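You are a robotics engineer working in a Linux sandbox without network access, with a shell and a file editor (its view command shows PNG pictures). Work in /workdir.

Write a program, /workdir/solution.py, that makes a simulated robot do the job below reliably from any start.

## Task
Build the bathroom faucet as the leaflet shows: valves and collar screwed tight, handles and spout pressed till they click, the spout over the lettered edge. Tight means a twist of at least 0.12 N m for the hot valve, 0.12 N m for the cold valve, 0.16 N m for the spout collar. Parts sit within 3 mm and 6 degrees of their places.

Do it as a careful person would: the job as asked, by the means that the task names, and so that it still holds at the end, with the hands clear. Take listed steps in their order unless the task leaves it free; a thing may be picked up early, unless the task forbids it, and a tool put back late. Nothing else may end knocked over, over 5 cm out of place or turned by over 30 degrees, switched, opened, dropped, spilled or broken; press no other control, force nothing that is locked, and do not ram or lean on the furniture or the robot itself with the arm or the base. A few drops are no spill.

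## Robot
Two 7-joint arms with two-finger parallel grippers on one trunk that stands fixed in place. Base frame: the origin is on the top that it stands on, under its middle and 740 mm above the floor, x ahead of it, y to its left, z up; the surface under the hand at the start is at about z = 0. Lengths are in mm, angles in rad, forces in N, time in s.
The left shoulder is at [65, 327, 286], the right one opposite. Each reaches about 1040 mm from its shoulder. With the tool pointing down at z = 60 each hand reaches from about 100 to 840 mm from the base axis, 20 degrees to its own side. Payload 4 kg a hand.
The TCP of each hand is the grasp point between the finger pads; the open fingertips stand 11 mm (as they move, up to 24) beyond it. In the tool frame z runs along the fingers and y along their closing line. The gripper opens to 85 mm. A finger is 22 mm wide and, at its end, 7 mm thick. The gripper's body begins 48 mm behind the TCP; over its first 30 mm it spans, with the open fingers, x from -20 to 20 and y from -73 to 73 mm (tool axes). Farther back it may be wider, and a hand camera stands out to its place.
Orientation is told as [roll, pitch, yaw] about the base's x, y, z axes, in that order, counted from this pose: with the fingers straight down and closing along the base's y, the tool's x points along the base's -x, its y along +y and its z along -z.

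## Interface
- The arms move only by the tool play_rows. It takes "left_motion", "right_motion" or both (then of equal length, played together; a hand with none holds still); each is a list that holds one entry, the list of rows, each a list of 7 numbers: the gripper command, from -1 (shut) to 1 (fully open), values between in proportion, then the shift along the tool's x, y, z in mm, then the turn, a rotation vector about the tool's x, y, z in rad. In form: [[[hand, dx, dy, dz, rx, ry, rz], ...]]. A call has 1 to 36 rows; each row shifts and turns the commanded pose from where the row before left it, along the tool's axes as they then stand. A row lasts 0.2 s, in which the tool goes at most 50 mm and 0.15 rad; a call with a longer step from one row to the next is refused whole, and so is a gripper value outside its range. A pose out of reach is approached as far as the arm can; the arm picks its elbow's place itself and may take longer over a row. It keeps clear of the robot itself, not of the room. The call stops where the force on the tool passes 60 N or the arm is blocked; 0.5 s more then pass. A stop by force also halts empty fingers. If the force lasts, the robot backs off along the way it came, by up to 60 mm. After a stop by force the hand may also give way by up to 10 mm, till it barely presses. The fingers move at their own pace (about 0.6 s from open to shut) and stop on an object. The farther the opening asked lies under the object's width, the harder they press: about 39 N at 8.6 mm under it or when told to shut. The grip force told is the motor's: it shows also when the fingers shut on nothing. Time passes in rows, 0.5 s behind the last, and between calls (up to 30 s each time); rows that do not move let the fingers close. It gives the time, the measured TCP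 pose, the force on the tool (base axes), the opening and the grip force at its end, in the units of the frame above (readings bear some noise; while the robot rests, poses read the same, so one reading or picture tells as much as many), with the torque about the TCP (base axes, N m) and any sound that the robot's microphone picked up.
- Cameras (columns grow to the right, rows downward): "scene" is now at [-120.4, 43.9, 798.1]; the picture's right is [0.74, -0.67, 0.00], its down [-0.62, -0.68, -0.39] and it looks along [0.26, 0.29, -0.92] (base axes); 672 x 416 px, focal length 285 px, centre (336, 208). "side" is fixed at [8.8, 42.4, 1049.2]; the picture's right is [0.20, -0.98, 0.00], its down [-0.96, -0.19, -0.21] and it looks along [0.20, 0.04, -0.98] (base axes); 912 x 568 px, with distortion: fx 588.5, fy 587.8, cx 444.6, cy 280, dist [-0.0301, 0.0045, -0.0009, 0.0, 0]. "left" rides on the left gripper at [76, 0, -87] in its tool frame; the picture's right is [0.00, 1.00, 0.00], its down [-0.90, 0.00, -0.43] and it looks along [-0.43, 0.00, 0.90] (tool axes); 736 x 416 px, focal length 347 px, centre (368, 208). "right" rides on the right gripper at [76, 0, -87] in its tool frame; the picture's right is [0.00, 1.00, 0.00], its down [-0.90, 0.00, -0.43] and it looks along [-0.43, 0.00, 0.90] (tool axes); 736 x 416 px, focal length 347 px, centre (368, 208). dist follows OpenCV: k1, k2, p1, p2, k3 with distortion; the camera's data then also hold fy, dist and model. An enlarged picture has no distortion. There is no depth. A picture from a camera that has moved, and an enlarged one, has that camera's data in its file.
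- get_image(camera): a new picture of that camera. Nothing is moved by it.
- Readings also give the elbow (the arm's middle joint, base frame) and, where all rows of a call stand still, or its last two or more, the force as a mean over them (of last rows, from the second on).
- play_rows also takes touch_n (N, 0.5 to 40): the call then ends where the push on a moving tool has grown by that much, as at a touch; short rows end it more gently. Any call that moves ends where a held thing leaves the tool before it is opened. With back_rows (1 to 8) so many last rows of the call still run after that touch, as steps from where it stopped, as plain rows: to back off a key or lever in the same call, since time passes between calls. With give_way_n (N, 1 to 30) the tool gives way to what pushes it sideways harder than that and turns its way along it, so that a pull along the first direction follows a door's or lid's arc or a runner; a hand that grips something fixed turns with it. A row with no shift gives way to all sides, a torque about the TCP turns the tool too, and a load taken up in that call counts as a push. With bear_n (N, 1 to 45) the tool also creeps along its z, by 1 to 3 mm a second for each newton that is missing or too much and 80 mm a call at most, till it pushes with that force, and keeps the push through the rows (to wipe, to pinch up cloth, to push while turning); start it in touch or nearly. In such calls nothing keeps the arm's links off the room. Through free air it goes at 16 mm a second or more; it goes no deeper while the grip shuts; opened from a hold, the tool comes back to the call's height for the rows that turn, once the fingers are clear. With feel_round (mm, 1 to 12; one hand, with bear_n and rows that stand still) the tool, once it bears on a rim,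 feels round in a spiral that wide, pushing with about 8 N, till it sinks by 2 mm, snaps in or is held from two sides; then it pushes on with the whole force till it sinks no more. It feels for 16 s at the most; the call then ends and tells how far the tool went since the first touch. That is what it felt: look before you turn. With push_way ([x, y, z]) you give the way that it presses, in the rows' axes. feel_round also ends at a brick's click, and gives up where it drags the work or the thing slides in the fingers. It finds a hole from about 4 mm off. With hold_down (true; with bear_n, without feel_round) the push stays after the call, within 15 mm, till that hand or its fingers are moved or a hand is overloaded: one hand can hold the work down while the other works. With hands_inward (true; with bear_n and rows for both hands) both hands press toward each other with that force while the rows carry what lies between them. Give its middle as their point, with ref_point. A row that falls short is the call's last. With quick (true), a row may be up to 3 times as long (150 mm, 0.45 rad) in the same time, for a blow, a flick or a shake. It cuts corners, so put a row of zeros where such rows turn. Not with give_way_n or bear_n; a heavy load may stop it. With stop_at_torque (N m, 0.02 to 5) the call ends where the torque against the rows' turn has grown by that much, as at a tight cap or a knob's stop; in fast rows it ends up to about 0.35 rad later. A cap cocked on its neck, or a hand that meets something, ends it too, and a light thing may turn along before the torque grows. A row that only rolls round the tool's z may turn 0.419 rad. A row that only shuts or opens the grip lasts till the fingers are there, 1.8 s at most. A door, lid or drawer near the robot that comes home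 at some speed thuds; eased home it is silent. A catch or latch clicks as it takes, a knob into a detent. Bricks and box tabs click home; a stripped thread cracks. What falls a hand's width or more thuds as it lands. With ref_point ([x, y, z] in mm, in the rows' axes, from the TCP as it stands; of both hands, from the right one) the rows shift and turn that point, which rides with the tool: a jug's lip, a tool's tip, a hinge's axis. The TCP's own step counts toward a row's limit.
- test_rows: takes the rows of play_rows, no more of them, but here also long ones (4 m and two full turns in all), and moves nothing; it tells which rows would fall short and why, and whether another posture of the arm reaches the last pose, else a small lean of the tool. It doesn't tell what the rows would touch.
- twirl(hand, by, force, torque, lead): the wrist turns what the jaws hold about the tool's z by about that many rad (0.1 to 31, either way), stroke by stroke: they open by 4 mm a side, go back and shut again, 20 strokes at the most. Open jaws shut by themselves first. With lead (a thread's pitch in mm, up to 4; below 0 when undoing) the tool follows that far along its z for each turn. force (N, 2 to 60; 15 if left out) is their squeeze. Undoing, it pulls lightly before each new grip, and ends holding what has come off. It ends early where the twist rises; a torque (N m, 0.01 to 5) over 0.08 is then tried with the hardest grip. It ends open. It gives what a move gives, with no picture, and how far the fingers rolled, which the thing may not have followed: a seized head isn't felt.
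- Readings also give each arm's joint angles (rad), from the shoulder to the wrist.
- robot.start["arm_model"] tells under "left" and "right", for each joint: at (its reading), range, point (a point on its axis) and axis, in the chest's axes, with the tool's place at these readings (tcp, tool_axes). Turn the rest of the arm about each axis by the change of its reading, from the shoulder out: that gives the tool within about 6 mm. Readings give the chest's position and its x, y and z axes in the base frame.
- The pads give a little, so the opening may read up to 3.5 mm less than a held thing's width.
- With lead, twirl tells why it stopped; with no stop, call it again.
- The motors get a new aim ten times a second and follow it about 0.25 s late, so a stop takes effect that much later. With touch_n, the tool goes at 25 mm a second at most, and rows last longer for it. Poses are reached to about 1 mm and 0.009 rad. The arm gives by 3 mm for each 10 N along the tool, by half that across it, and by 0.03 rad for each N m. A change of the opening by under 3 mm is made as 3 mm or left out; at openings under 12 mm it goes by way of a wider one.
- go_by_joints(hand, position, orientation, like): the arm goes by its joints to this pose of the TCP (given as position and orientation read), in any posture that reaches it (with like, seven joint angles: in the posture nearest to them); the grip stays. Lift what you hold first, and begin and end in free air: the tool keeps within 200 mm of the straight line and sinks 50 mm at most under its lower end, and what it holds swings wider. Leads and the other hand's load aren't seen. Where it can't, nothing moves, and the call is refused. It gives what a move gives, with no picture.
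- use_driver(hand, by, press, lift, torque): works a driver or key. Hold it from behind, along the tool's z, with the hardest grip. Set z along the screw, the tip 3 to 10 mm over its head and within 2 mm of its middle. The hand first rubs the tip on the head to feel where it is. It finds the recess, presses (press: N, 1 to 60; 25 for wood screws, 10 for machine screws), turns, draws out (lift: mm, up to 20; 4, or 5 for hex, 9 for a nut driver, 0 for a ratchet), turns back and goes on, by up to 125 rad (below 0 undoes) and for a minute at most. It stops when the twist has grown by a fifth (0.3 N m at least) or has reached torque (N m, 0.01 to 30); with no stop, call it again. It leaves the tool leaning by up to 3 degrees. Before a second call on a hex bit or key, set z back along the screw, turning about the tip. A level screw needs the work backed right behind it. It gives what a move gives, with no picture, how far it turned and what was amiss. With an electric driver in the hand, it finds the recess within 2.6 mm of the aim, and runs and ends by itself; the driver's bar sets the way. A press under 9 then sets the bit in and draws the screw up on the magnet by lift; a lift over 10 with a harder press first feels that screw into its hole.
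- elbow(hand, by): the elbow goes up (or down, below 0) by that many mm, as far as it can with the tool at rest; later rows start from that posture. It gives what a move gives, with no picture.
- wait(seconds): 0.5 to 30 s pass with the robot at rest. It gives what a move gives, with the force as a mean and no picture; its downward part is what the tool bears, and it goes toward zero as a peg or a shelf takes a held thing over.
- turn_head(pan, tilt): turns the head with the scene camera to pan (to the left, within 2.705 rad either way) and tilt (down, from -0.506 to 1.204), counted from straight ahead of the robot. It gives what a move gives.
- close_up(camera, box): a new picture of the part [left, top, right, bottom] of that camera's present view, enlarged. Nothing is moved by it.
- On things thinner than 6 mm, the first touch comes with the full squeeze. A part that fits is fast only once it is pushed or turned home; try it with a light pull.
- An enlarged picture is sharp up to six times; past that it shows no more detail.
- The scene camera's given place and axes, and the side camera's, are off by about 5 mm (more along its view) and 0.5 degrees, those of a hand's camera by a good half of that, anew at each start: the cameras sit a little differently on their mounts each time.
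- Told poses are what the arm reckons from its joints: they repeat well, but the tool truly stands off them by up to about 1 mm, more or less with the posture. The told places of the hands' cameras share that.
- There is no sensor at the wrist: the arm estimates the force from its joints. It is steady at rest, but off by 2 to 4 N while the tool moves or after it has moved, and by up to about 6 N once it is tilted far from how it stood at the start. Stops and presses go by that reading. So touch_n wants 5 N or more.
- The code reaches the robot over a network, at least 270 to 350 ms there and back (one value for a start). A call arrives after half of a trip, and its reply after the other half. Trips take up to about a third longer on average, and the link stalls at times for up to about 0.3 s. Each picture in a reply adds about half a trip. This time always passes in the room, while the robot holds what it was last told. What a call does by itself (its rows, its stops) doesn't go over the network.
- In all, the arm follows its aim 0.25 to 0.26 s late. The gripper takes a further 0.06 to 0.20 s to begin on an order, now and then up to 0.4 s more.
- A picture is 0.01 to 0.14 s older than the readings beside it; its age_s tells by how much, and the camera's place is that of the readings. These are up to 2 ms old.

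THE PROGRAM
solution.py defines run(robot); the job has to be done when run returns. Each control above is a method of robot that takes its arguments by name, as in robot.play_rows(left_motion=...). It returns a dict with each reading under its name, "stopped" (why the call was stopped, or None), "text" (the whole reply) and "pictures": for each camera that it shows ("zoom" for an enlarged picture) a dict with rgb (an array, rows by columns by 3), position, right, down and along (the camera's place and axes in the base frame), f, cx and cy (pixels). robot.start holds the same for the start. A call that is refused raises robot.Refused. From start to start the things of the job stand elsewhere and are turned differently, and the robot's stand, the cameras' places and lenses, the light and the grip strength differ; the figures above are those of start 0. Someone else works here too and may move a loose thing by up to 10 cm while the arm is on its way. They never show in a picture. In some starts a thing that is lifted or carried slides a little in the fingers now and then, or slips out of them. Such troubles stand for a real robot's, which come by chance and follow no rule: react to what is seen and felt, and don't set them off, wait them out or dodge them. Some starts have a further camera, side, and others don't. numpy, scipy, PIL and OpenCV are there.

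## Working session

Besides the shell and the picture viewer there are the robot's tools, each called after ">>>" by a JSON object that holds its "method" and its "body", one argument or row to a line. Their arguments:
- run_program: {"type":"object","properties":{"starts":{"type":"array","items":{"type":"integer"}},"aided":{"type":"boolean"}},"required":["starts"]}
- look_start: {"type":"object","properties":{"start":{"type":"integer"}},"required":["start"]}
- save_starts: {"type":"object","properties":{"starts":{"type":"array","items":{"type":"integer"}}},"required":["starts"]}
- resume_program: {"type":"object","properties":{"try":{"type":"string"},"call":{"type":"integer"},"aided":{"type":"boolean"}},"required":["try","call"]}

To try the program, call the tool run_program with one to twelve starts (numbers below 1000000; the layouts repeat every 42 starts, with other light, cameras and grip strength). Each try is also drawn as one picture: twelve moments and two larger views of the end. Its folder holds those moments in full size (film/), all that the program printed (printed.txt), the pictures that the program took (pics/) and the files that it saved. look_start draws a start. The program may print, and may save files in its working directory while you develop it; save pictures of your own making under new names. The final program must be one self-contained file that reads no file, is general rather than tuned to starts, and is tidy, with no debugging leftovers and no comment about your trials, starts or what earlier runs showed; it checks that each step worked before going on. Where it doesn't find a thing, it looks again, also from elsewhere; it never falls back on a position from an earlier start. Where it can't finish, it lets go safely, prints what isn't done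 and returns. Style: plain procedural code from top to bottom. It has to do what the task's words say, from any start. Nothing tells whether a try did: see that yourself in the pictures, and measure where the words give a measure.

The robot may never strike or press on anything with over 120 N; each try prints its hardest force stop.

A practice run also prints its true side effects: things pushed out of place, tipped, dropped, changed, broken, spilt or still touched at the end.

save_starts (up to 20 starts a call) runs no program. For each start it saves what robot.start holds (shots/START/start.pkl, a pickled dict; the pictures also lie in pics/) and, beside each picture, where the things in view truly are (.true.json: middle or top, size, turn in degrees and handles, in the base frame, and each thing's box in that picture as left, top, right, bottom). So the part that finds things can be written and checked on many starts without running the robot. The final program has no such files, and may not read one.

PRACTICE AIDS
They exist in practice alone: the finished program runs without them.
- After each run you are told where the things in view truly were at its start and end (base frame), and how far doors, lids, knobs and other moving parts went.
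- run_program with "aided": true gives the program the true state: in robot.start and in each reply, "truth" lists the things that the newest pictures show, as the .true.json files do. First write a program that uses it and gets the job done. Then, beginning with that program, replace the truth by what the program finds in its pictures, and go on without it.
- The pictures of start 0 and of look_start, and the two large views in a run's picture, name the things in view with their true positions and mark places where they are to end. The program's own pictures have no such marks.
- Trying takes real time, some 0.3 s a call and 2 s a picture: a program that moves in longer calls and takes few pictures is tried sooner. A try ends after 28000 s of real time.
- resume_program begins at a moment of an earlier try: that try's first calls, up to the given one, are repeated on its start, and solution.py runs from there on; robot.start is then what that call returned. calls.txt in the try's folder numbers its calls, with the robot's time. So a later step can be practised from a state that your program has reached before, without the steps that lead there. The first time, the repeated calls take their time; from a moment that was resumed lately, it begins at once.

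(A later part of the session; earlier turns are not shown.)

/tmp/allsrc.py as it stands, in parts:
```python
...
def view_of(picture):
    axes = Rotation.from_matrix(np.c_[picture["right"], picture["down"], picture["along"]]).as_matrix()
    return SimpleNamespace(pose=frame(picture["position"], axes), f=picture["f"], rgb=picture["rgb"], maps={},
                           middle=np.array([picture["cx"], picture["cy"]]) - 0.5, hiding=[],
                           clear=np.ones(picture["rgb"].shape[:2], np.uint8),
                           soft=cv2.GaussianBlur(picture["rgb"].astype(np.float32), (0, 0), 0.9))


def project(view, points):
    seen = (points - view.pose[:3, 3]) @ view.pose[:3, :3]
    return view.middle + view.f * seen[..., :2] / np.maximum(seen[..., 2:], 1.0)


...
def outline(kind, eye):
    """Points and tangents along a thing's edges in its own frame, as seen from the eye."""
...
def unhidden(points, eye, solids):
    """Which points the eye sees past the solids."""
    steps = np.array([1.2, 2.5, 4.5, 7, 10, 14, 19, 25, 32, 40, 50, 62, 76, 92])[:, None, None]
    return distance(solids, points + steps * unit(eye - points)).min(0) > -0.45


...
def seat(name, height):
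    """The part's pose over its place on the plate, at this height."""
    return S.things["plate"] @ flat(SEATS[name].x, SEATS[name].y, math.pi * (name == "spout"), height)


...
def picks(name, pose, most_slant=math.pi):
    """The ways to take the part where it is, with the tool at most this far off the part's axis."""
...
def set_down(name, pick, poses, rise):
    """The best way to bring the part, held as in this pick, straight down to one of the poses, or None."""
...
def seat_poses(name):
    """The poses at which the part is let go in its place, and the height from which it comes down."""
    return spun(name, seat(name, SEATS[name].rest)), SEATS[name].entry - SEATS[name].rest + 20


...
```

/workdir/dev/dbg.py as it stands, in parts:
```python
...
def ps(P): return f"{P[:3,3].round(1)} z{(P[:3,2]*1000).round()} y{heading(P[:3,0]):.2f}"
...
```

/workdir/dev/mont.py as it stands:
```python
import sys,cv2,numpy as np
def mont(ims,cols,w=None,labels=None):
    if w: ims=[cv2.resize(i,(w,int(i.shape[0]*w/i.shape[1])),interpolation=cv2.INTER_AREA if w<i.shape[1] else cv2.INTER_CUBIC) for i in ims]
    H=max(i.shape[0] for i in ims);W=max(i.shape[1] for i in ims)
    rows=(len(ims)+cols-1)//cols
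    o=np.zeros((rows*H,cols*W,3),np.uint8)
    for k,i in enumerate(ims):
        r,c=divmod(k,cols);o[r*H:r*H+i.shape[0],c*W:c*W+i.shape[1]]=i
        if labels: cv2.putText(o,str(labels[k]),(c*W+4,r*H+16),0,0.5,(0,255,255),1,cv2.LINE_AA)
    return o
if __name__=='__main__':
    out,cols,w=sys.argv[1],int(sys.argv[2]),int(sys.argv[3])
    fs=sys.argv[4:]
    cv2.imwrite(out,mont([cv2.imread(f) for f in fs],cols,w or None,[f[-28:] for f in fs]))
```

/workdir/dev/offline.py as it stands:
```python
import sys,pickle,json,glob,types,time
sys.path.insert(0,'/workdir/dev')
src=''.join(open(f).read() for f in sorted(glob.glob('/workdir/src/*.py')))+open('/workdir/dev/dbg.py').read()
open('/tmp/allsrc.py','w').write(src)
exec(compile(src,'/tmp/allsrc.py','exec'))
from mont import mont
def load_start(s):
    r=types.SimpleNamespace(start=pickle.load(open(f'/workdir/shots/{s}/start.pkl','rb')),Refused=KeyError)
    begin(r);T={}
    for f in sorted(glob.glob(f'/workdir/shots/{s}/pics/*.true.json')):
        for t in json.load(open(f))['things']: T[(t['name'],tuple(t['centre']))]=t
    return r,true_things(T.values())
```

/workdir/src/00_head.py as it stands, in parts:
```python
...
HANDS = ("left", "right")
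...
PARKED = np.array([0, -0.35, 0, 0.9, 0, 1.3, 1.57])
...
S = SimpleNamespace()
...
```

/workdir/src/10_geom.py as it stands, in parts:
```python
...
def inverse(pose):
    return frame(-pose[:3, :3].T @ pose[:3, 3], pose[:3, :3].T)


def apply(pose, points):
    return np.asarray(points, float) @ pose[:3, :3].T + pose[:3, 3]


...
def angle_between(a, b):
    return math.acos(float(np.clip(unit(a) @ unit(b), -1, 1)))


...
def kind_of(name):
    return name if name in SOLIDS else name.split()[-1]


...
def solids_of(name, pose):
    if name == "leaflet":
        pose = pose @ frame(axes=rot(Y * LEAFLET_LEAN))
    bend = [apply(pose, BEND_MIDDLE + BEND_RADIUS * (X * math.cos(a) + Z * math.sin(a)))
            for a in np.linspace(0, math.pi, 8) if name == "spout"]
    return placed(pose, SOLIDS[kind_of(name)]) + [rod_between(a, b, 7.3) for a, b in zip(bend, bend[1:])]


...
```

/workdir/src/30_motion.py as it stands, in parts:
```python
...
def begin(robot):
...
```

```bash
cd /workdir && cat > dev/t3.py <<'E'
from offline import *
for a in sys.argv[1:]:
    s,n=a.split(':'); s=int(s); n={'c':'cold valve','h':'hot valve'}[n]
    r,T=load_start(s)
    S.things=T; S.table=np.array([[-377,-700],[473,700.]])
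    S.now=dict(S.now)
    for h in HANDS: S.now[h+'_joint angles']=PARKED
    if n=='cold valve': T['hot valve']=seat('hot valve',40)
    pose=T[n]; print(s,n,ps(pose),'in plate',ps(inverse(T['plate'])@pose))
    opts=list(picks(n,pose)); print('  picks',[(p.hand[0],p.lean,round(angle_between(pose[:3,2],-p.at[:3,2]),2)) for p in opts])
    print('  straight',[(p.hand[0],p.lean) for p in opts if set_down(n,p,*seat_poses(n))])
E
cd dev && OMP_NUM_THREADS=1 python3 t3.py 1:c 5:c 7:c 9:c 10:c 11:c 21:c 25:c 30:c 41:c 26:h 35:h
```

```text
1 cold valve [160.2 309.9  11.5] z[-391. -921.    0.] y-1.97 in plate [-141.8  229.9   11.5] z[-391. -921.    0.] y-1.97
  picks []
  straight []
5 cold valve [131.4 285.3  11.5] z[485. 875.   0.] y1.06 in plate [-170.6  105.3   11.5] z[485. 875.   0.] y1.06
  picks []
  straight []
7 cold valve [397.2  52.8   6.7] z[-890.  -31.  454.] y-3.11 in plate [ 95.2 -27.2   6.7] z[-890.  -31.  454.] y-3.11
  picks []
  straight []
9 cold valve [131.7 279.1  11.5] z[-375. -927.    0.] y-1.95 in plate [-170.3   49.1   11.5] z[-375. -927.    0.] y-1.95
  picks []
  straight []
10 cold valve [202.1   1.3  11.5] z[ 574. -819.    0.] y-0.96 in plate [-99.9 -78.7  11.5] z[ 574. -819.    0.] y-0.96
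  picks []
  straight []
11 cold valve [169.1 140.7  11.5] z[-156. -988.    0.] y-1.73 in plate [-82.9  10.7  11.5] z[-156. -988.    0.] y-1.73
  picks []
  straight []
21 cold valve [239.4  74.5  11.5] z[946. 326.   0.] y0.33 in plate [ -12.6 -155.5   11.5] z[946. 326.   0.] y0.33
  picks []
  straight []
25 cold valve [382.5 321.6  11.5] z[ 174. -985.    0.] y-1.40 in plate [80.5 91.6 11.5] z[ 174. -985.    0.] y-1.40
  picks []
  straight []
30 cold valve [204.5  19.4  11.5] z[559. 829.   0.] y0.98 in plate [-97.5  39.4  11.5] z[559. 829.   0.] y0.98
  picks []
  straight []
41 cold valve [327.5 -96.6  11.5] z[-326.  946.    0.] y1.90 in plate [-48.6 142.5  11.5] z[946. 326.   0.] y0.33
  picks []
  straight []
26 hot valve [224.6 209.7  11.5] z[-139. -990.    0.] y-1.71 in plate [-77.4 129.7  11.5] z[-139. -990.    0.] y-1.71
  picks []
  straight []
35 hot valve [377.2 -33.   11.5] z[530. 848.   0.] y1.01 in plate [  75.2 -113.    11.5] z[530. 848.   0.] y1.01
  picks []
  straight []
```

```bash
cd /workdir && grep -v "view " runs/020_start8/say.txt | head -120 | cut -c1-230; cat runs/020_start8/printed.txt | head -30
```

```text
0      found plate 0.52 [300. 227.  19.]
0      found plate 0.71 [299. 226.  20.]
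0      found leaflet 0.63 [537. 240.  21.]
13      found leaflet 0.72 [542. 233.  21.]
13      found spout block 0.83 [389. -30.  20.]
13      found valve block 0.95 [257. 461.  20.]
18      found spout 0.47 [355.   1.  95.]
18      found hot valve 0.53 [362. 396.  12.]
18      found collar 0.68 [397. 298.  12.]
18      found first cover 0.49 [514. 547.  20.]
18      found second cover 0.48 [366. 521.  20.]
18      found hot handle 0.77 [414. 188.  13.]
18      found cold handle 0.71 [169.   5.  14.]
18      found rod 0.43 [397. -70.  59.]
54 calibrated left 0.6276877 [ 0.57 -2.32 -1.54] [-2.01 -3.95 -1.67] [301.8 230.2  -0.4] z[   0.    0. 1000.] y-0.00 [2.52 3.89 0.  ]
72      found cold valve 0.50 [144. 517.  12.]
72 survey [] [-370.26 -697.16  469.83  693.38]
72 hot valve [368.4 419.2  11.7] z[-191. -982.    0.] y-1.76 ('right', 0.66, True)
115 calibrated right 0.34572312 [ 0.44 -0.11  0.6 ] [ 0.04 -0.16 -0.49] [299.1 229.9  -0.4] z[   0.    0. 1000.] y0.00 [-2.76 -0.26  0.  ]
124      found valve block 0.97 [264. 465.  18.]
124      found hot valve 0.59 [369. 399.  12.]
124   seen [372.7 419.1  11.9] z[-179. -984.    0.] y-1.75 off 4.60 0.01
148   load [np.float32(0.67), np.float32(0.66), np.float32(0.47), np.float32(0.39), np.float32(0.38), np.float32(0.22)] [-0.34  1.99  1.44] [ 0.02 -0.02  0.02]
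148   plate 0.85 [1.   0.63 0.44]
153   lowered 0.40 [ 1.8 -0.1  0.2]
156      found hot valve 0.64 [299. 306.  66.]
156   seat 0.64 0.73 [-0.5 75.7 46.3] z[  10.  -28. 1000.] y0.80
167   plate 0.2603865 [-1.3   1.12  0.36]
167 screw right 8 6.34
180     6.80 38.40 [ 0.8 -1.1 -1.5] fingers rolled: 2.094 | strokes: 2
191     7.20 38.00 [-0.5 -0.5  0.1] fingers rolled: 2.094 | strokes: 2
202     6.50 38.00 [ 0.2 -0.8 -1.4] fingers rolled: 2.094 | strokes: 2
214     6.20 37.60 [ 0.5 -1.8 -1.4] fingers rolled: 2.094 | strokes: 2
225     5.70 37.60 [ 0.1 -1.4  0.1] fingers rolled: 2.094 | strokes: 2
236     6.10 37.60 [ 0.9 -0.8 -0.7] fingers rolled: 2.094 | strokes: 2
248     5.80 37.20 [-0.2 -0.8 -0.1] fingers rolled: 2.094 | strokes: 2
259     5.40 35.20 [-0.3 -0.2 -0.7] fingers rolled: 2.094 | strokes: 2
271     5.00 35.20 [-1.   0.5 -0.9] fingers rolled: 2.094 | strokes: 2
282     4.60 35.20 [-0.1 -0.6 -1.7] fingers rolled: 2.094 | strokes: 2
294     4.30 35.20 [ 0.  -0.5 -1.3] fingers rolled: 2.094 | strokes: 2
305     3.60 35.20 [ 0.7 -0.1 -1.1] fingers rolled: 2.094 | strokes: 2
320     3.10 35.20 [ 1.2 -1.  -1. ] fingers rolled: 0.192 | strokes: 2 | stopped: the twist at the wrist rose to the torque asked for
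334     3.10 38.40 [ 0.6 -2.  -1.4] fingers rolled: 0.209 | strokes: 2 | stopped: the twist at the wrist rose to the torque asked for
335      found hot valve 0.52 [300. 308.  66.]
335   seat 0.52 0.49 [ 0.4 77.1 46.5] z[ 64.   1. 998.] y-0.28
335   stops 2 13
342   plate 0.23 [-1.12  0.57  0.21]
342 screw right 8 6.44
358     6.10 38.40 [ 0.6 -0.1 -0.6] fingers rolled: 0.035 | strokes: 2 | stopped: the twist at the wrist rose to the torque asked for
373     6.70 38.40 [ 0.1 -1.6 -0.3] fingers rolled: 0.035 | strokes: 2 | stopped: the twist at the wrist rose to the torque asked for
374      found hot valve 0.50 [300. 307.  66.]
374   seat 0.50 0.45 [ 1.9 75.2 46.1] z[ 12.  62. 998.] y0.69
374   stops 2 1
378   plate 0.22 [-0.43  0.3  -0.1 ]
378 screw right 8 5.83
394     5.00 38.40 [ 0.2 -1.2 -0.8] fingers rolled: 0.017 | strokes: 2 | stopped: the twist at the wrist rose to the torque asked for
409     6.40 38.40 [ 0.5 -0.5 -1.7] fingers rolled: 0.035 | strokes: 2 | stopped: the twist at the wrist rose to the torque asked for
410      found hot valve 0.54 [301. 307.  65.]
410   seat 0.54 0.48 [ 1.1 76.5 45.4] z[ 45.  21. 999.] y0.72
410   stops 2 1
415   plate 0.21 [-0.74 -0.16 -0.07]
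415 screw right 8 4.81
431     4.50 38.40 [ 0.8 -1.  -1.6] fingers rolled: 0.035 | strokes: 2 | stopped: the twist at the wrist rose to the torque asked for
446     6.00 38.40 [-0.3 -0.9 -0.4] fingers rolled: 0.035 | strokes: 2 | stopped: the twist at the wrist rose to the torque asked for
447      found hot valve 0.43 [301. 307.  64.]
447   seat 0.43 0.34 [ 1.  76.3 44.9] z[ 68.  28. 997.] y0.64
447   stops 2 1
452   plate 0.2505219 [-0.57 -0.34  0.28]
452 screw right 8 4.37
468     4.20 40.00 [ 1.6 -2.9 -0.5] fingers rolled: 0.017 | strokes: 2 | stopped: the twist at the wrist rose to the torque asked for
482     5.00 40.00 [ 0.1 -1.6 -0.2] fingers rolled: 0.035 | strokes: 2 | stopped: the twist at the wrist rose to the torque asked for
484      found hot valve 0.55 [299. 307.  67.]
484   seat 0.55 0.49 [ 0.8 77.1 46.7] z[  11.   29. 1000.] y0.81
484   stops 2 1
488   plate 0.23943248 [-0.43 -0.23  0.15]
488 screw right 8 6.58
504     5.90 40.00 [ 0.6 -0.7 -0.7] fingers rolled: 0.035 | strokes: 2 | stopped: the twist at the wrist rose to the torque asked for
518     7.20 40.00 [ 0.  -0.8 -0.7] fingers rolled: 0.035 | strokes: 2 | stopped: the twist at the wrist rose to the torque asked for
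519      found hot valve 0.57 [300. 307.  66.]
519   seat 0.57 0.53 [ 0.6 77.2 46.1] z[ 30.  25. 999.] y0.82
519   stops 2 1
523   plate 0.2484833 [-0.35 -0.37  0.22]
523 screw right 8 5.80
539     6.00 40.00 [ 1.2 -1.1 -1.3] fingers rolled: 0.035 | strokes: 2 | stopped: the twist at the wrist rose to the torque asked for
554     5.90 40.00 [ 1.7 -1.4  0.1] fingers rolled: 0.035 | strokes: 2 | stopped: the twist at the wrist rose to the torque asked for
555      found hot valve 0.53 [300. 307.  65.]
555   seat 0.53 0.47 [ 0.6 76.3 45.6] z[ 29.  43. 999.] y-0.22
555   stops 2 1
559   plate 0.24667917 [-0.64 -0.17  0.22]
559 screw right 8 5.40
575     5.20 40.00 [-0.3  0.2 -1.3] fingers rolled: 0.035 | strokes: 2 | stopped: the twist at the wrist rose to the torque asked for
589     5.80 40.00 [-0.4 -1.  -0.1] fingers rolled: 0.017 | strokes: 2 | stopped: the twist at the wrist rose to the torque asked for
590      found hot valve 0.57 [300. 307.  65.]
590   seat 0.57 0.54 [ 0.7 76.8 45.1] z[ 43.  27. 999.] y-0.23
590   stops 2 1
595   plate 0.24677835 [-0.58 -0.4   0.1 ]
595 screw right 8 4.91
611     5.50 40.00 [-1.1 -0.5 -0.6] fingers rolled: 0.035 | strokes: 2 | stopped: the twist at the wrist rose to the torque asked for
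625     6.60 40.00 [1.4 0.1 0. ] fingers rolled: 0.017 | strokes: 2 | stopped: the twist at the wrist rose to the torque asked for
626      found hot valve 0.55 [300. 307.  66.]
626   seat 0.55 0.49 [ 1.5 77.1 46.4] z[-16.  34. 999.] y0.80
626   stops 2 1
630   plate 0.21 [-0.66  0.01 -0.03]
630 screw right 8 6.08
647     6.00 38.40 [ 0.1 -0.4 -1.2] fingers rolled: 0.035 | strokes: 2 | stopped: the twist at the wrist rose to the torque asked for
661     7.30 38.40 [ 0.  -1.8 -0.3] fingers rolled: 0.017 | strokes: 2 | stopped: the twist at the wrist rose to the torque asked for
662      found hot valve 0.52 [300. 307.  66.]
662   seat 0.52 0.45 [ 1.3 76.3 46.2] z[ 43.  47. 998.] y0.69
662   stops 2 1
667   plate 0.22 [-0.64  0.74  0.06]
667 screw right 8 5.68
684     4.90 38.40 [ 0.7 -1.1 -0.7] fingers rolled: 0.035 | strokes: 2 | stopped: the twist at the wrist rose to the torque asked for
698     5.70 38.40 [-1.2 -0.7 -0.9] fingers rolled: 0.035 | strokes: 2 | stopped: the twist at the wrist rose to the torque asked for
699      found hot valve 0.48 [299. 309.  68.]
699   seat 0.48 0.41 [ 0.7 76.7 48.2] z[ 20.  59. 998.] y0.71
699   stops 2 1
704   plate 0.25 [-1.24  0.68  0.16]
704 screw right 8 7.00
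720     6.20 38.40 [ 0.6 -2.  -1. ] fingers rolled: 0.035 | strokes: 2 | stopped: the twist at the wrist rose to the torque asked for
735     6.90 38.40 [-0.7 -1.7 -0.6] fingers rolled: 0.035 | strokes: 2 | stopped: the twist at the wrist rose to the torque asked for
Stopped: the hot valve could not be fitted. Not done: hot valve, cold valve, collar, first cover, second cover, hot handle, cold handle, rod, spout.
```

```bash
cd /workdir && cat dev/c4.py dev/mont.py dev/data.py; grep -n "" runs/020_start8/say.txt | sed -n 1,62p | cut -c1-150
```

```text
from c2 import *
def crop(v,n,pose,txt,R=None):
    m=mid(n,pose) if n!='spout' else apply(pose,(35,0,85)); u=project(v,m); R=R or {'spout':85,'rod':55}.get(n,38)
    r=R*v.f/((m-v.pose[:3,3])@v.pose[:3,2]); k=150/r
    A=np.array([[k,0,150-k*u[0]],[0,k,150-k*u[1]]]); im=cv2.warpAffine(v.rgb,A,(300,300),flags=cv2.INTER_CUBIC)
    P,_=outline(kind_of(n),apply(inverse(pose),v.pose[:3,3])); P=apply(pose,P); P=P[unhidden(P,v.pose[:3,3],solids_of(n,pose)+things_about([n,'wall']))]
    for w in (project(v,P)-u)*k+150: cv2.circle(im,(int(w[0]*16),int(w[1]*16)),12,(255,0,255),-1,cv2.LINE_AA,4)
    cv2.putText(im,txt,(2,12),0,.42,(255,255,0)); return im
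def grid(ims,c=6,out='/workdir/view/a.png'):
    while len(ims)%c: ims.append(0*ims[0])
    cv2.imwrite(out,np.vstack([np.hstack(ims[k:k+c]) for k in range(0,len(ims),c)])[...,::-1])
if __name__=='__main__':
  ims=[]
  for n,s,i in eval(sys.argv[1]):
    TT,L=load_run(f'016_start{s}'); T=true_things(TT); v,ok=setup(n,L[i],T)
    f=spot(n,v,ok)
    if f: ims.append(crop(v,n,f.pose,f'{n} {s}/{i} q{f.quality:.2f} m{f.match:.2f} e{f.edge:.2f} c{f.colour:.2f}'))
  grid(ims)
import sys,cv2,numpy as np
def mont(ims,cols,w=None,labels=None):
    if w: ims=[cv2.resize(i,(w,int(i.shape[0]*w/i.shape[1])),interpolation=cv2.INTER_AREA if w<i.shape[1] else cv2.INTER_CUBIC) for i in ims]
    H=max(i.shape[0] for i in ims);W=max(i.shape[1] for i in ims)
    rows=(len(ims)+cols-1)//cols
    o=np.zeros((rows*H,cols*W,3),np.uint8)
    for k,i in enumerate(ims):
        r,c=divmod(k,cols);o[r*H:r*H+i.shape[0],c*W:c*W+i.shape[1]]=i
        if labels: cv2.putText(o,str(labels[k]),(c*W+4,r*H+16),0,0.5,(0,255,255),1,cv2.LINE_AA)
    return o
if __name__=='__main__':
    out,cols,w=sys.argv[1],int(sys.argv[2]),int(sys.argv[3])
    fs=sys.argv[4:]
    cv2.imwrite(out,mont([cv2.imread(f) for f in fs],cols,w or None,[f[-28:] for f in fs]))
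from offline import *
def load_run(d):
    TT,st=pickle.load(open(f'/workdir/runs/{d}/truth.pkl','rb'))
    L=pickle.load(open(f'/workdir/runs/{d}/log.pkl','rb'))
    begin(types.SimpleNamespace(start=st,Refused=KeyError))
    return TT,L
def mkview(l):
    p=l['pose']; v=view_of(dict(position=p[:3,3],right=p[:3,0],down=p[:3,1],along=p[:3,2],f=l['f'],rgb=l['rgb'],cx=l['middle'][0]+.5,cy=l['middle'][1]+.5))
    if l.get('tool') is not None: v.tool=l['tool']
    return v
def set_state(l):
    S.now=dict(S.now)
    for h in HANDS:
        if 'q' in l: S.now[h+'_joint angles']=l['q'][h]; S.now[h+'_gripper_width']=l['w'][h]
1:0    view 0 scene
2:0      found plate 0.52 [300. 227.  19.]
3:0    view 1 scene
4:0      found plate 0.71 [299. 226.  20.]
5:0      found leaflet 0.63 [537. 240.  21.]
6:13    view 2 scene
7:13      found leaflet 0.72 [542. 233.  21.]
8:13      found spout block 0.83 [389. -30.  20.]
9:13      found valve block 0.95 [257. 461.  20.]
10:18    view 3 scene
11:18    view 4 scene
12:18      found spout 0.47 [355.   1.  95.]
13:18      found hot valve 0.53 [362. 396.  12.]
14:18      found collar 0.68 [397. 298.  12.]
15:18      found first cover 0.49 [514. 547.  20.]
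16:18      found second cover 0.48 [366. 521.  20.]
17:18      found hot handle 0.77 [414. 188.  13.]
18:18      found cold handle 0.71 [169.   5.  14.]
19:18      found rod 0.43 [397. -70.  59.]
20:18    view 5 scene
21:18    view 6 scene
22:18    view 7 scene
23:18    view 8 scene
24:18    view 9 scene
25:18    view 10 scene
26:18    view 11 scene
27:18    view 12 scene
28:34    view 13 left
29:41    view 14 left
30:46    view 15 left
31:54    view 16 left
32:54 calibrated left 0.6276877 [ 0.57 -2.32 -1.54] [-2.01 -3.95 -1.67] [301.8 230.2  -0.4] z[   0.    0. 1000.] y-0.00 [2.52 3.89 0.  ]
33:72    view 17 left
34:72      found cold valve 0.50 [144. 517.  12.]
35:72 survey [] [-370.26 -697.16  469.83  693.38]
36:72 hot valve [368.4 419.2  11.7] z[-191. -982.    0.] y-1.76 ('right', 0.66, True)
37:94    view 18 right
38:102    view 19 right
39:108    view 20 right
40:115    view 21 right
41:115 calibrated right 0.34572312 [ 0.44 -0.11  0.6 ] [ 0.04 -0.16 -0.49] [299.1 229.9  -0.4] z[   0.    0. 1000.] y0.00 [-2.76 -0.26  0.  ]
42:124    view 22 right
43:124      found valve block 0.97 [264. 465.  18.]
44:124    view 23 right
45:124      found hot valve 0.59 [369. 399.  12.]
46:124   seen [372.7 419.1  11.9] z[-179. -984.    0.] y-1.75 off 4.60 0.01
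47:148    view 24 right
48:148   load [np.float32(0.67), np.float32(0.66), np.float32(0.47), np.float32(0.39), np.float32(0.38), np.float32(0.22)] [-0.34  1.99  1.44] [ 0.02 
49:148    view 25 right
50:148   plate 0.85 [1.   0.63 0.44]
51:153   lowered 0.40 [ 1.8 -0.1  0.2]
52:156    view 26 right
53:156      found hot valve 0.64 [299. 306.  66.]
54:156   seat 0.64 0.73 [-0.5 75.7 46.3] z[  10.  -28. 1000.] y0.80
55:167    view 27 right
56:167   plate 0.2603865 [-1.3   1.12  0.36]
57:167 screw right 8 6.34
58:180     6.80 38.40 [ 0.8 -1.1 -1.5] fingers rolled: 2.094 | strokes: 2
59:191     7.20 38.00 [-0.5 -0.5  0.1] fingers rolled: 2.094 | strokes: 2
60:202     6.50 38.00 [ 0.2 -0.8 -1.4] fingers rolled: 2.094 | strokes: 2
61:214     6.20 37.60 [ 0.5 -1.8 -1.4] fingers rolled: 2.094 | strokes: 2
62:225     5.70 37.60 [ 0.1 -1.4  0.1] fingers rolled: 2.094 | strokes: 2
```

```bash
cd /workdir && cat > dev/v.py <<'E'
from offline import *
def load(d):
    d=glob.glob(f'/workdir/runs/{d}*')[0] if not d.startswith('/') else d
    V,F,st=pickle.load(open(f'{d}/views.pkl','rb'))
    begin(types.SimpleNamespace(start=st,Refused=KeyError))
    return V,F
def restore(l):
    rgb=cv2.imdecode(l['jpg'],1)[...,::-1].copy(); p=l['pose']
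    v=view_of(dict(position=p[:3,3],right=p[:3,0],down=p[:3,1],along=p[:3,2],f=l['f'],rgb=rgb,cx=l['middle'][0]+.5,cy=l['middle'][1]+.5))
    v.tool=l['tool']; v.hiding=l['hiding']
    S.now=dict(S.now)
    for h in HANDS: S.now[h+'_joint angles']=l['q'][h]; S.now[h+'_gripper_width']=l['w'][h]
    S.things=dict(l['things']); S.mount=dict(l['mount']); S.toppled=set(l['toppled']); S.table=l['table']
    S.held=l['held'] and SimpleNamespace(**l['held'])
    if l['tool'] is not None: S.aim[l['tag']]=l['tool']
    return v
def draw(im,v,n,pose,col=(255,0,255),cam=None):
    if cam is not None: v=SimpleNamespace(**{**vars(v),'pose':cam})
    P,_=outline(kind_of(n),apply(inverse(pose),v.pose[:3,3])); P=apply(pose,P); P=P[unhidden(P,v.pose[:3,3],solids_of(n,pose))]
    for w in project(v,P):
        if abs(w).max()<5000: cv2.circle(im,(int(w[0]*16),int(w[1]*16)),16,col,-1,cv2.LINE_AA,4)
def save(ims,cols=2,w=None,labels=None,out='/workdir/view/a.png'):
    cv2.imwrite(out,mont([i[...,::-1].copy() for i in ims],cols,w,labels))
if __name__=='__main__':
    V,F=load(sys.argv[1]); ims=[]; ks=[int(k) for k in sys.argv[2].split(',')]
    for k in ks:
        v=restore(V[k]); im=v.rgb.copy(); any_=False
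        if 'raw' not in sys.argv:
          for f in F:
            if f['n']==k and f.get('quality',1)>.25: draw(im,v,f['name'],f['pose'],cam=f['cam']); any_=True
          if not any_ and 'plate' in S.things: draw(im,v,'plate',S.things['plate'],(255,255,0))
        ims.append(im)
    save(ims,2 if len(ims)<5 else 3,None if len(ims)<5 else 600,ks)
E
cd dev && python3 v.py 020_start8 18,19,20,21,24,25,26,27,28
```

```text
(no output)
```

View /workdir/view/a.png

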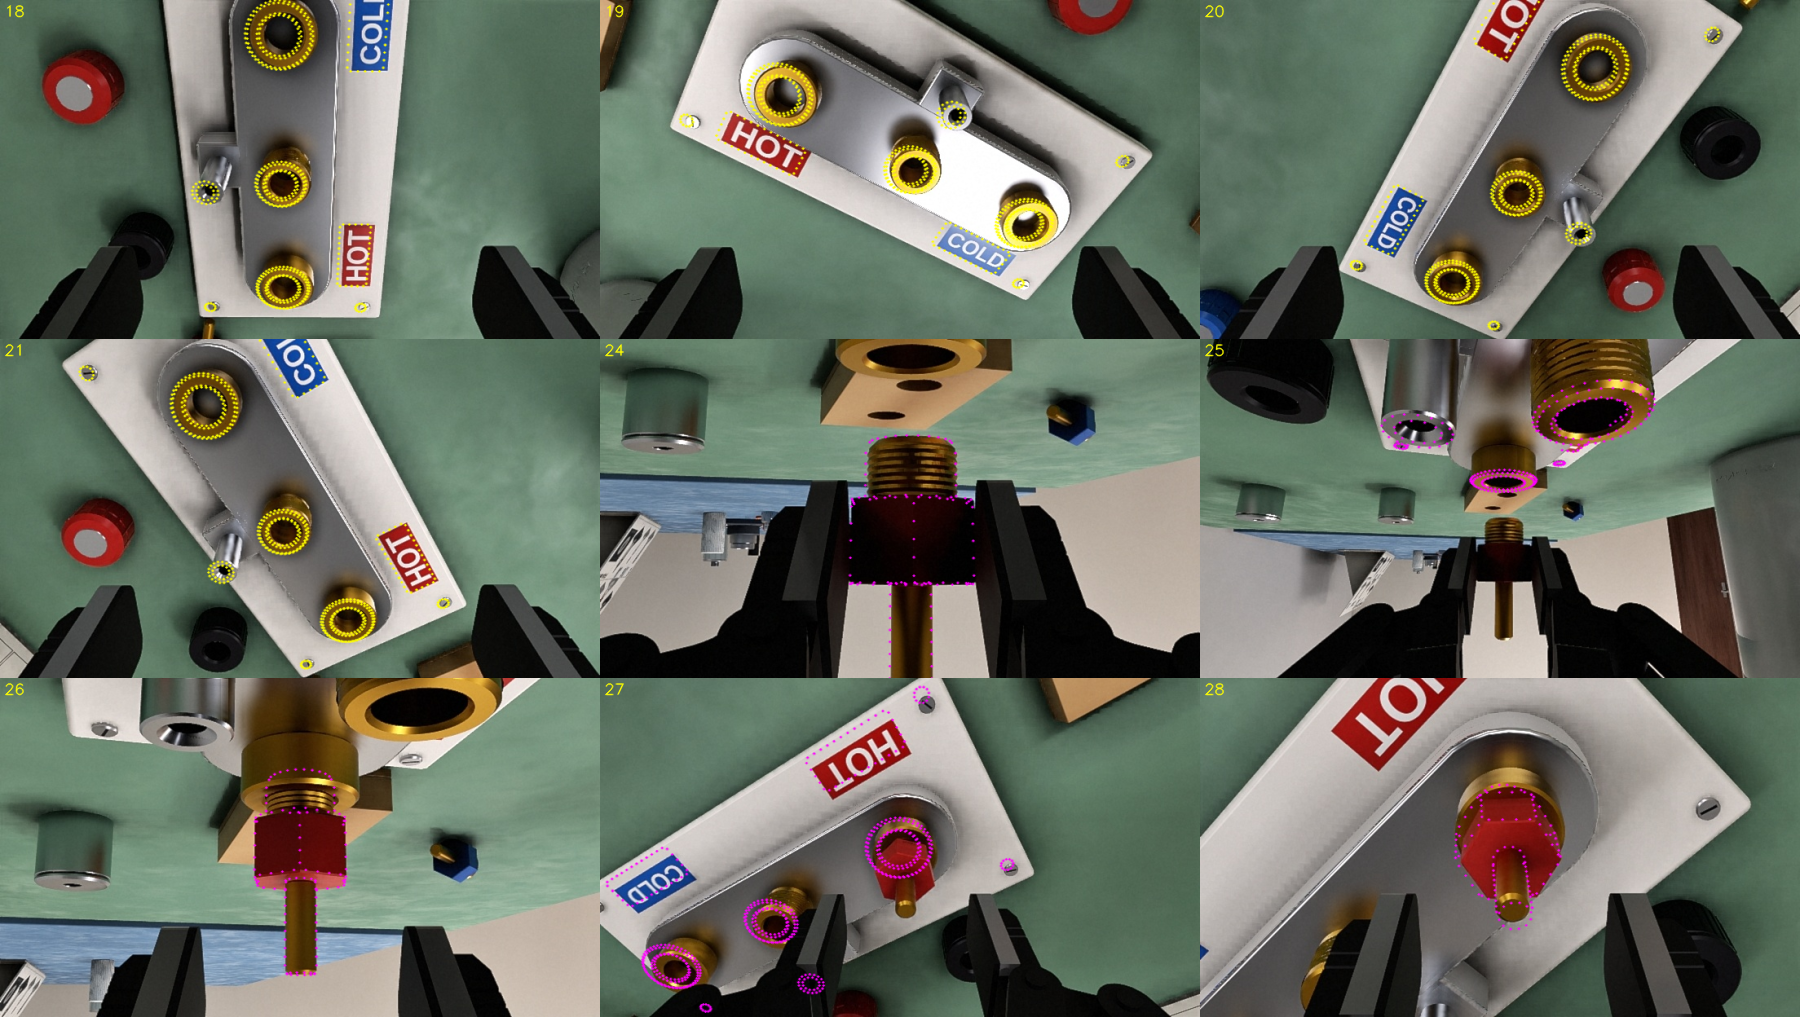

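```bash
cd /workdir && grep -v "view \|found " runs/020_start2/say.txt | head -90 | cut -c1-200; tail -1 runs/020_start2/say.txt; head -20 runs/020_start2/printed.txt
```

```text
18 survey [] [-373.37 -708.46  477.07  696.48]
18 hot valve [190.3 112.2  11.5] z[-992.  124.    0.] y3.02 ('right', -0.66, True)
56 calibrated right 0.7036581 [ 0.02 -1.31  3.28] [2.06 1.04 0.07] [302.5  79.6  -0.1] z[   0.    0. 1000.] y0.00 [-1.4  10.12 -0.  ]
67   seen [190.9 121.1  11.8] z[-991.  132.    0.] y3.01 off 9.30 0.01
85   load [np.float32(0.88), np.float32(0.81), np.float32(0.81), np.float32(0.81), np.float32(0.63), np.float32(0.55)] [ 0.37 -0.1   0.05] [-0.01  0.    0.  ]
85   plate 0.22 [ 0.07  0.35 -0.31]
90   lowered 1.60 [ 2.2 -1.8 -0.7]
93   seat 0.35 0.86 [-0.2 75.3 45.9] z[ -11.    3. 1000.] y0.26
102   plate 0.69 [ 0.32 -0.22 -0.21]
102 screw right 8 5.40
114     4.70 38.40 [ 2.4  0.2 -0.6] fingers rolled: 2.094 | strokes: 2
125     5.10 38.40 [-0.7  2.  -0.7] fingers rolled: 2.094 | strokes: 2
136     4.80 38.40 [ 0.1  1.6 -0.3] fingers rolled: 2.094 | strokes: 2
147     4.40 38.40 [-0.9 -0.8  0.3] fingers rolled: 2.094 | strokes: 2
159     4.60 38.10 [ 0.2  1.  -1.1] fingers rolled: 2.094 | strokes: 2
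170     3.40 38.10 [-0.2 -1.  -0.3] fingers rolled: 2.094 | strokes: 2
181     4.10 37.80 [-0.8  0.5  1.2] fingers rolled: 2.094 | strokes: 2
192     3.70 35.20 [-0.2  0.  -0.4] fingers rolled: 2.094 | strokes: 2
204     3.00 35.20 [-0.9  1.4  0.4] fingers rolled: 2.094 | strokes: 2
215     3.10 35.20 [ 1.   2.2 -2.3] fingers rolled: 2.094 | strokes: 2
226     2.70 35.20 [-1.9  0.2 -1.4] fingers rolled: 2.094 | strokes: 2
244     1.80 35.20 [ 0.1 -0.7 -0.7] fingers rolled: 1.518 | strokes: 3 | stopped: the twist at the wrist rose to the torque asked for
259     1.70 38.10 [ 0.7 -0.7  0. ] fingers rolled: 0.017 | strokes: 2 | stopped: the twist at the wrist rose to the torque asked for
260   seat 0.76 0.84 [ 0.4 74.7 39.9] z[ -15.    4. 1000.] y0.29
260   stops 2 12
260 cold valve [401.5 255.   11.1] z[-981. -194.    0.] y-2.95 ('right', -0.66, True)
270   seen [402.4 254.4  12.2] z[-979. -202.    0.] y-2.94 off 1.20 0.01
290   load [np.float32(0.89), np.float32(0.77), np.float32(0.82), np.float32(0.77), np.float32(0.67), np.float32(0.47)] [ 0.16 -0.21  0.92] [-0.    0.02  0.  ]
290   plate 0.65757555 [-0.29  0.15  0.2 ]
295   lowered 3.30 [ 2.8 -1.1  0.2]
297   load [np.float32(0.85), np.float32(0.83), np.float32(0.82), np.float32(0.84), np.float32(0.38), np.float32(0.51)] [-0.64  0.08  0.3 ] [-0.01 -0.   -0.  ]
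297   plate 0.6823575 [-0.21  0.03  0.21]
302   lowered 0.90 [ 1.5 -3.   2.8]
305   seat 0.76 0.86 [ -0.  -74.6  45.8] z[ -14.    4. 1000.] y0.52
314   plate 0.69 [-0.3   0.1   0.22]
314 screw right 8 5.90
325     5.40 39.00 [-0.4  0.5 -1.1] fingers rolled: 2.094 | strokes: 2
336     5.80 39.00 [ 0.8 -1.9 -2.2] fingers rolled: 2.094 | strokes: 2
347     4.90 39.00 [-1.5  0.2 -0.1] fingers rolled: 2.094 | strokes: 2
358     4.10 39.00 [-1.6  0.1 -2.1] fingers rolled: 2.094 | strokes: 2
369     3.80 39.00 [-0.6  1.5 -0.5] fingers rolled: 2.094 | strokes: 2
380     3.80 39.00 [-0.9 -0.8 -0.3] fingers rolled: 2.094 | strokes: 2
391     2.60 39.00 [ 0.7  0.4 -1.3] fingers rolled: 2.094 | strokes: 2
402     2.70 39.00 [-2.8  0.  -0.7] fingers rolled: 2.094 | strokes: 2
413     2.50 39.00 [ 2.4 -1.4 -2. ] fingers rolled: 2.094 | strokes: 2
424     1.60 39.00 [2.6 0.4 0. ] fingers rolled: 2.094 | strokes: 2
435     1.60 39.00 [-0.2  0.  -1.8] fingers rolled: 2.094 | strokes: 2
454     1.10 39.00 [-0.1 -1.2 -2.2] fingers rolled: 1.536 | strokes: 3 | stopped: the twist at the wrist rose to the torque asked for
470     0.90 40.00 [ 0.8  0.1 -2.2] fingers rolled: 0.541 | strokes: 2 | stopped: the twist at the wrist rose to the torque asked for
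471   seat 0.81 0.81 [  0.3 -75.3  39.6] z[ -23.    1. 1000.] y-0.49
471   stops 2 12
471 collar [370.2 366.8  -0.1] z[   0.    0. 1000.] y0.00 ('left', 0.26, True)
511 calibrated left 0.6220654 [-1.24 -2.25 -0.08] [-1.52 -0.46  0.25] [303.4  79.1   0.1] z[   0.    0. 1000.] y0.00 [ 1.16 -0.63 -0.  ]
518   seen [371.1 367.7  -0.2] z[   0.    0. 1000.] y0.00 off 1.30 0.00
533   load [np.float32(0.79), np.float32(0.75), np.float32(0.73), np.float32(0.71), np.float32(0.73), np.float32(0.5)] [-0.17 -0.29  0.54] [-0.01  0.01  0.  ]
533   plate 0.50 [-0.07  0.25 -0.05]
539   lowered -0.50 [-0.4 -0.4  1.8]
541   seat 0.69 0.6 [ 0.3  0.4 45. ] z[  -9.  -26. 1000.] y-0.00
556   plate 0.49 [-0.01  0.23  0.16]
556 screw right 8 6.99
568     6.30 54.70 [ 1.3  0.5 -0.7] fingers rolled: 2.094 | strokes: 2
579     5.50 54.70 [ 0.3 -0.2 -2.3] fingers rolled: 2.094 | strokes: 2
590     5.30 54.70 [ 0.2  0.5 -0.3] fingers rolled: 2.094 | strokes: 2
601     4.60 54.70 [ 0.4 -0.6 -0.8] fingers rolled: 2.094 | strokes: 2
612     4.00 54.70 [ 1.1  0.7 -0.6] fingers rolled: 2.094 | strokes: 2
623     3.70 54.70 [-0.3  0.6 -0.9] fingers rolled: 2.094 | strokes: 2
634     2.80 54.70 [ 1.2  1.5 -1.3] fingers rolled: 2.094 | strokes: 2
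645     3.00 54.70 [ 1.3 -0.4 -1.5] fingers rolled: 2.094 | strokes: 2
656     1.80 54.70 [ 1.5  0.3 -0.6] fingers rolled: 2.094 | strokes: 2
667     0.70 54.70 [ 0.1  0.3 -1.3] fingers rolled: 2.094 | strokes: 2
678     0.80 54.70 [-1.1 -0.3  0.1] fingers rolled: 2.094 | strokes: 2
697     0.70 54.70 [ 0.3 -0.6 -0.3] fingers rolled: 1.396 | strokes: 3 | stopped: the twist at the wrist rose to the torque asked for
711     0.10 54.70 [ 0.   0.2 -0.6] fingers rolled: 0.0 | strokes: 2 | stopped: the twist at the wrist rose to the torque asked for
712   seat 0.15 0.75 [-0.4 -0.3 37.5] z[  -4.   -3. 1000.] y0.00
712   stops 2 12
719   plate 0.49 [0.01 0.12 0.07]
719 screw right 8 6.99
735     7.30 54.70 [-0.4  0.9 -2.4] fingers rolled: 0.017 | strokes: 2 | stopped: the twist at the wrist rose to the torque asked for
749     7.40 54.70 [ 0.2 -1.1 -2.3] fingers rolled: 0.017 | strokes: 2 | stopped: the twist at the wrist rose to the torque asked for
750   seat 0.13 0.79 [-0.1 -0.  37.8] z[  -5.   -5. 1000.] y-0.00
750   stops 2 1
754   plate 0.50 [-0.1   0.33  0.02]
754 screw right 8 6.99
769     7.30 54.70 [-0.1  0.8 -0.3] fingers rolled: 0.017 | strokes: 2 | stopped: the twist at the wrist rose to the torque asked for
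784     7.00 54.70 [-0.1  1.2 -0.6] fingers rolled: 0.017 | strokes: 2 | stopped: the twist at the wrist rose to the torque asked for
785   seat 0.17 0.8 [-0.1 -0.  38.2] z[  -3.   -7. 1000.] y0.00
785   stops 2 1
788   plate 0.51 [0.07 0.35 0.07]
788 screw right 8 6.99
804     6.80 54.70 [-0.5  0.9  0.4] fingers rolled: 0.0 | strokes: 2 | stopped: the twist at the wrist rose to the torque asked for
1105 cpu 33.86Stopped: the collar could not be fitted. Not done: collar, first cover, second cover, hot handle, cold handle, rod, spout.
```

```bash
cd /workdir && grep -B2 "seat" runs/020_start2/say.txt | grep -v "^--" | cut -c1-120 | head -30; grep -B1 "plate 0.22" runs/020_start2/say.txt | head -3
```

```text
93    view 13 right
93      found hot valve 0.35 [302. 155.  65.]
93   seat 0.35 0.86 [-0.2 75.3 45.9] z[ -11.    3. 1000.] y0.26
260    view 15 right
260      found hot valve 0.76 [303. 154.  60.]
260   seat 0.76 0.84 [ 0.4 74.7 39.9] z[ -15.    4. 1000.] y0.29
305    view 22 right
305      found cold valve 0.76 [302.   5.  66.]
305   seat 0.76 0.86 [ -0.  -74.6  45.8] z[ -14.    4. 1000.] y0.52
471    view 24 right
471      found cold valve 0.81 [302.   4.  60.]
471   seat 0.81 0.81 [  0.3 -75.3  39.6] z[ -23.    1. 1000.] y-0.49
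541    view 33 left
541      found collar 0.69 [304.  79.  58.]
541   seat 0.69 0.6 [ 0.3  0.4 45. ] z[  -9.  -26. 1000.] y-0.00
711     0.10 54.70 [ 0.   0.2 -0.6] fingers rolled: 0.0 | strokes: 2 | stopped: the twist at the wrist rose to the torqu
712    view 35 right
712   seat 0.15 0.75 [-0.4 -0.3 37.5] z[  -4.   -3. 1000.] y0.00
749     7.40 54.70 [ 0.2 -1.1 -2.3] fingers rolled: 0.017 | strokes: 2 | stopped: the twist at the wrist rose to the tor
750    view 37 right
750   seat 0.13 0.79 [-0.1 -0.  37.8] z[  -5.   -5. 1000.] y-0.00
784     7.00 54.70 [-0.1  1.2 -0.6] fingers rolled: 0.017 | strokes: 2 | stopped: the twist at the wrist rose to the tor
785    view 39 right
785   seat 0.17 0.8 [-0.1 -0.  38.2] z[  -3.   -7. 1000.] y0.00
818     6.90 54.70 [-0.3  0.8 -1.5] fingers rolled: 0.017 | strokes: 2 | stopped: the twist at the wrist rose to the tor
820    view 41 right
820   seat 0.05 0.79 [-0.4 -0.3 37.8] z[  -5.   -6. 1000.] y-0.00
853     6.80 54.70 [ 0.6  1.  -1.6] fingers rolled: 0.017 | strokes: 2 | stopped: the twist at the wrist rose to the tor
854    view 43 right
854   seat 0.14 0.83 [ 0.6  0.8 39.1] z[ -16.  -14. 1000.] y-0.00
85    view 12 right
85   plate 0.22 [ 0.07  0.35 -0.31]
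```

```bash
cd /workdir/dev && sed -i "s/f.get('quality',1)>.25/f.get('quality',1)>.1/" v.py && python3 v.py 020_start2 11,12,13,15,31,32,33,34,35
```

```text
(no output)
```

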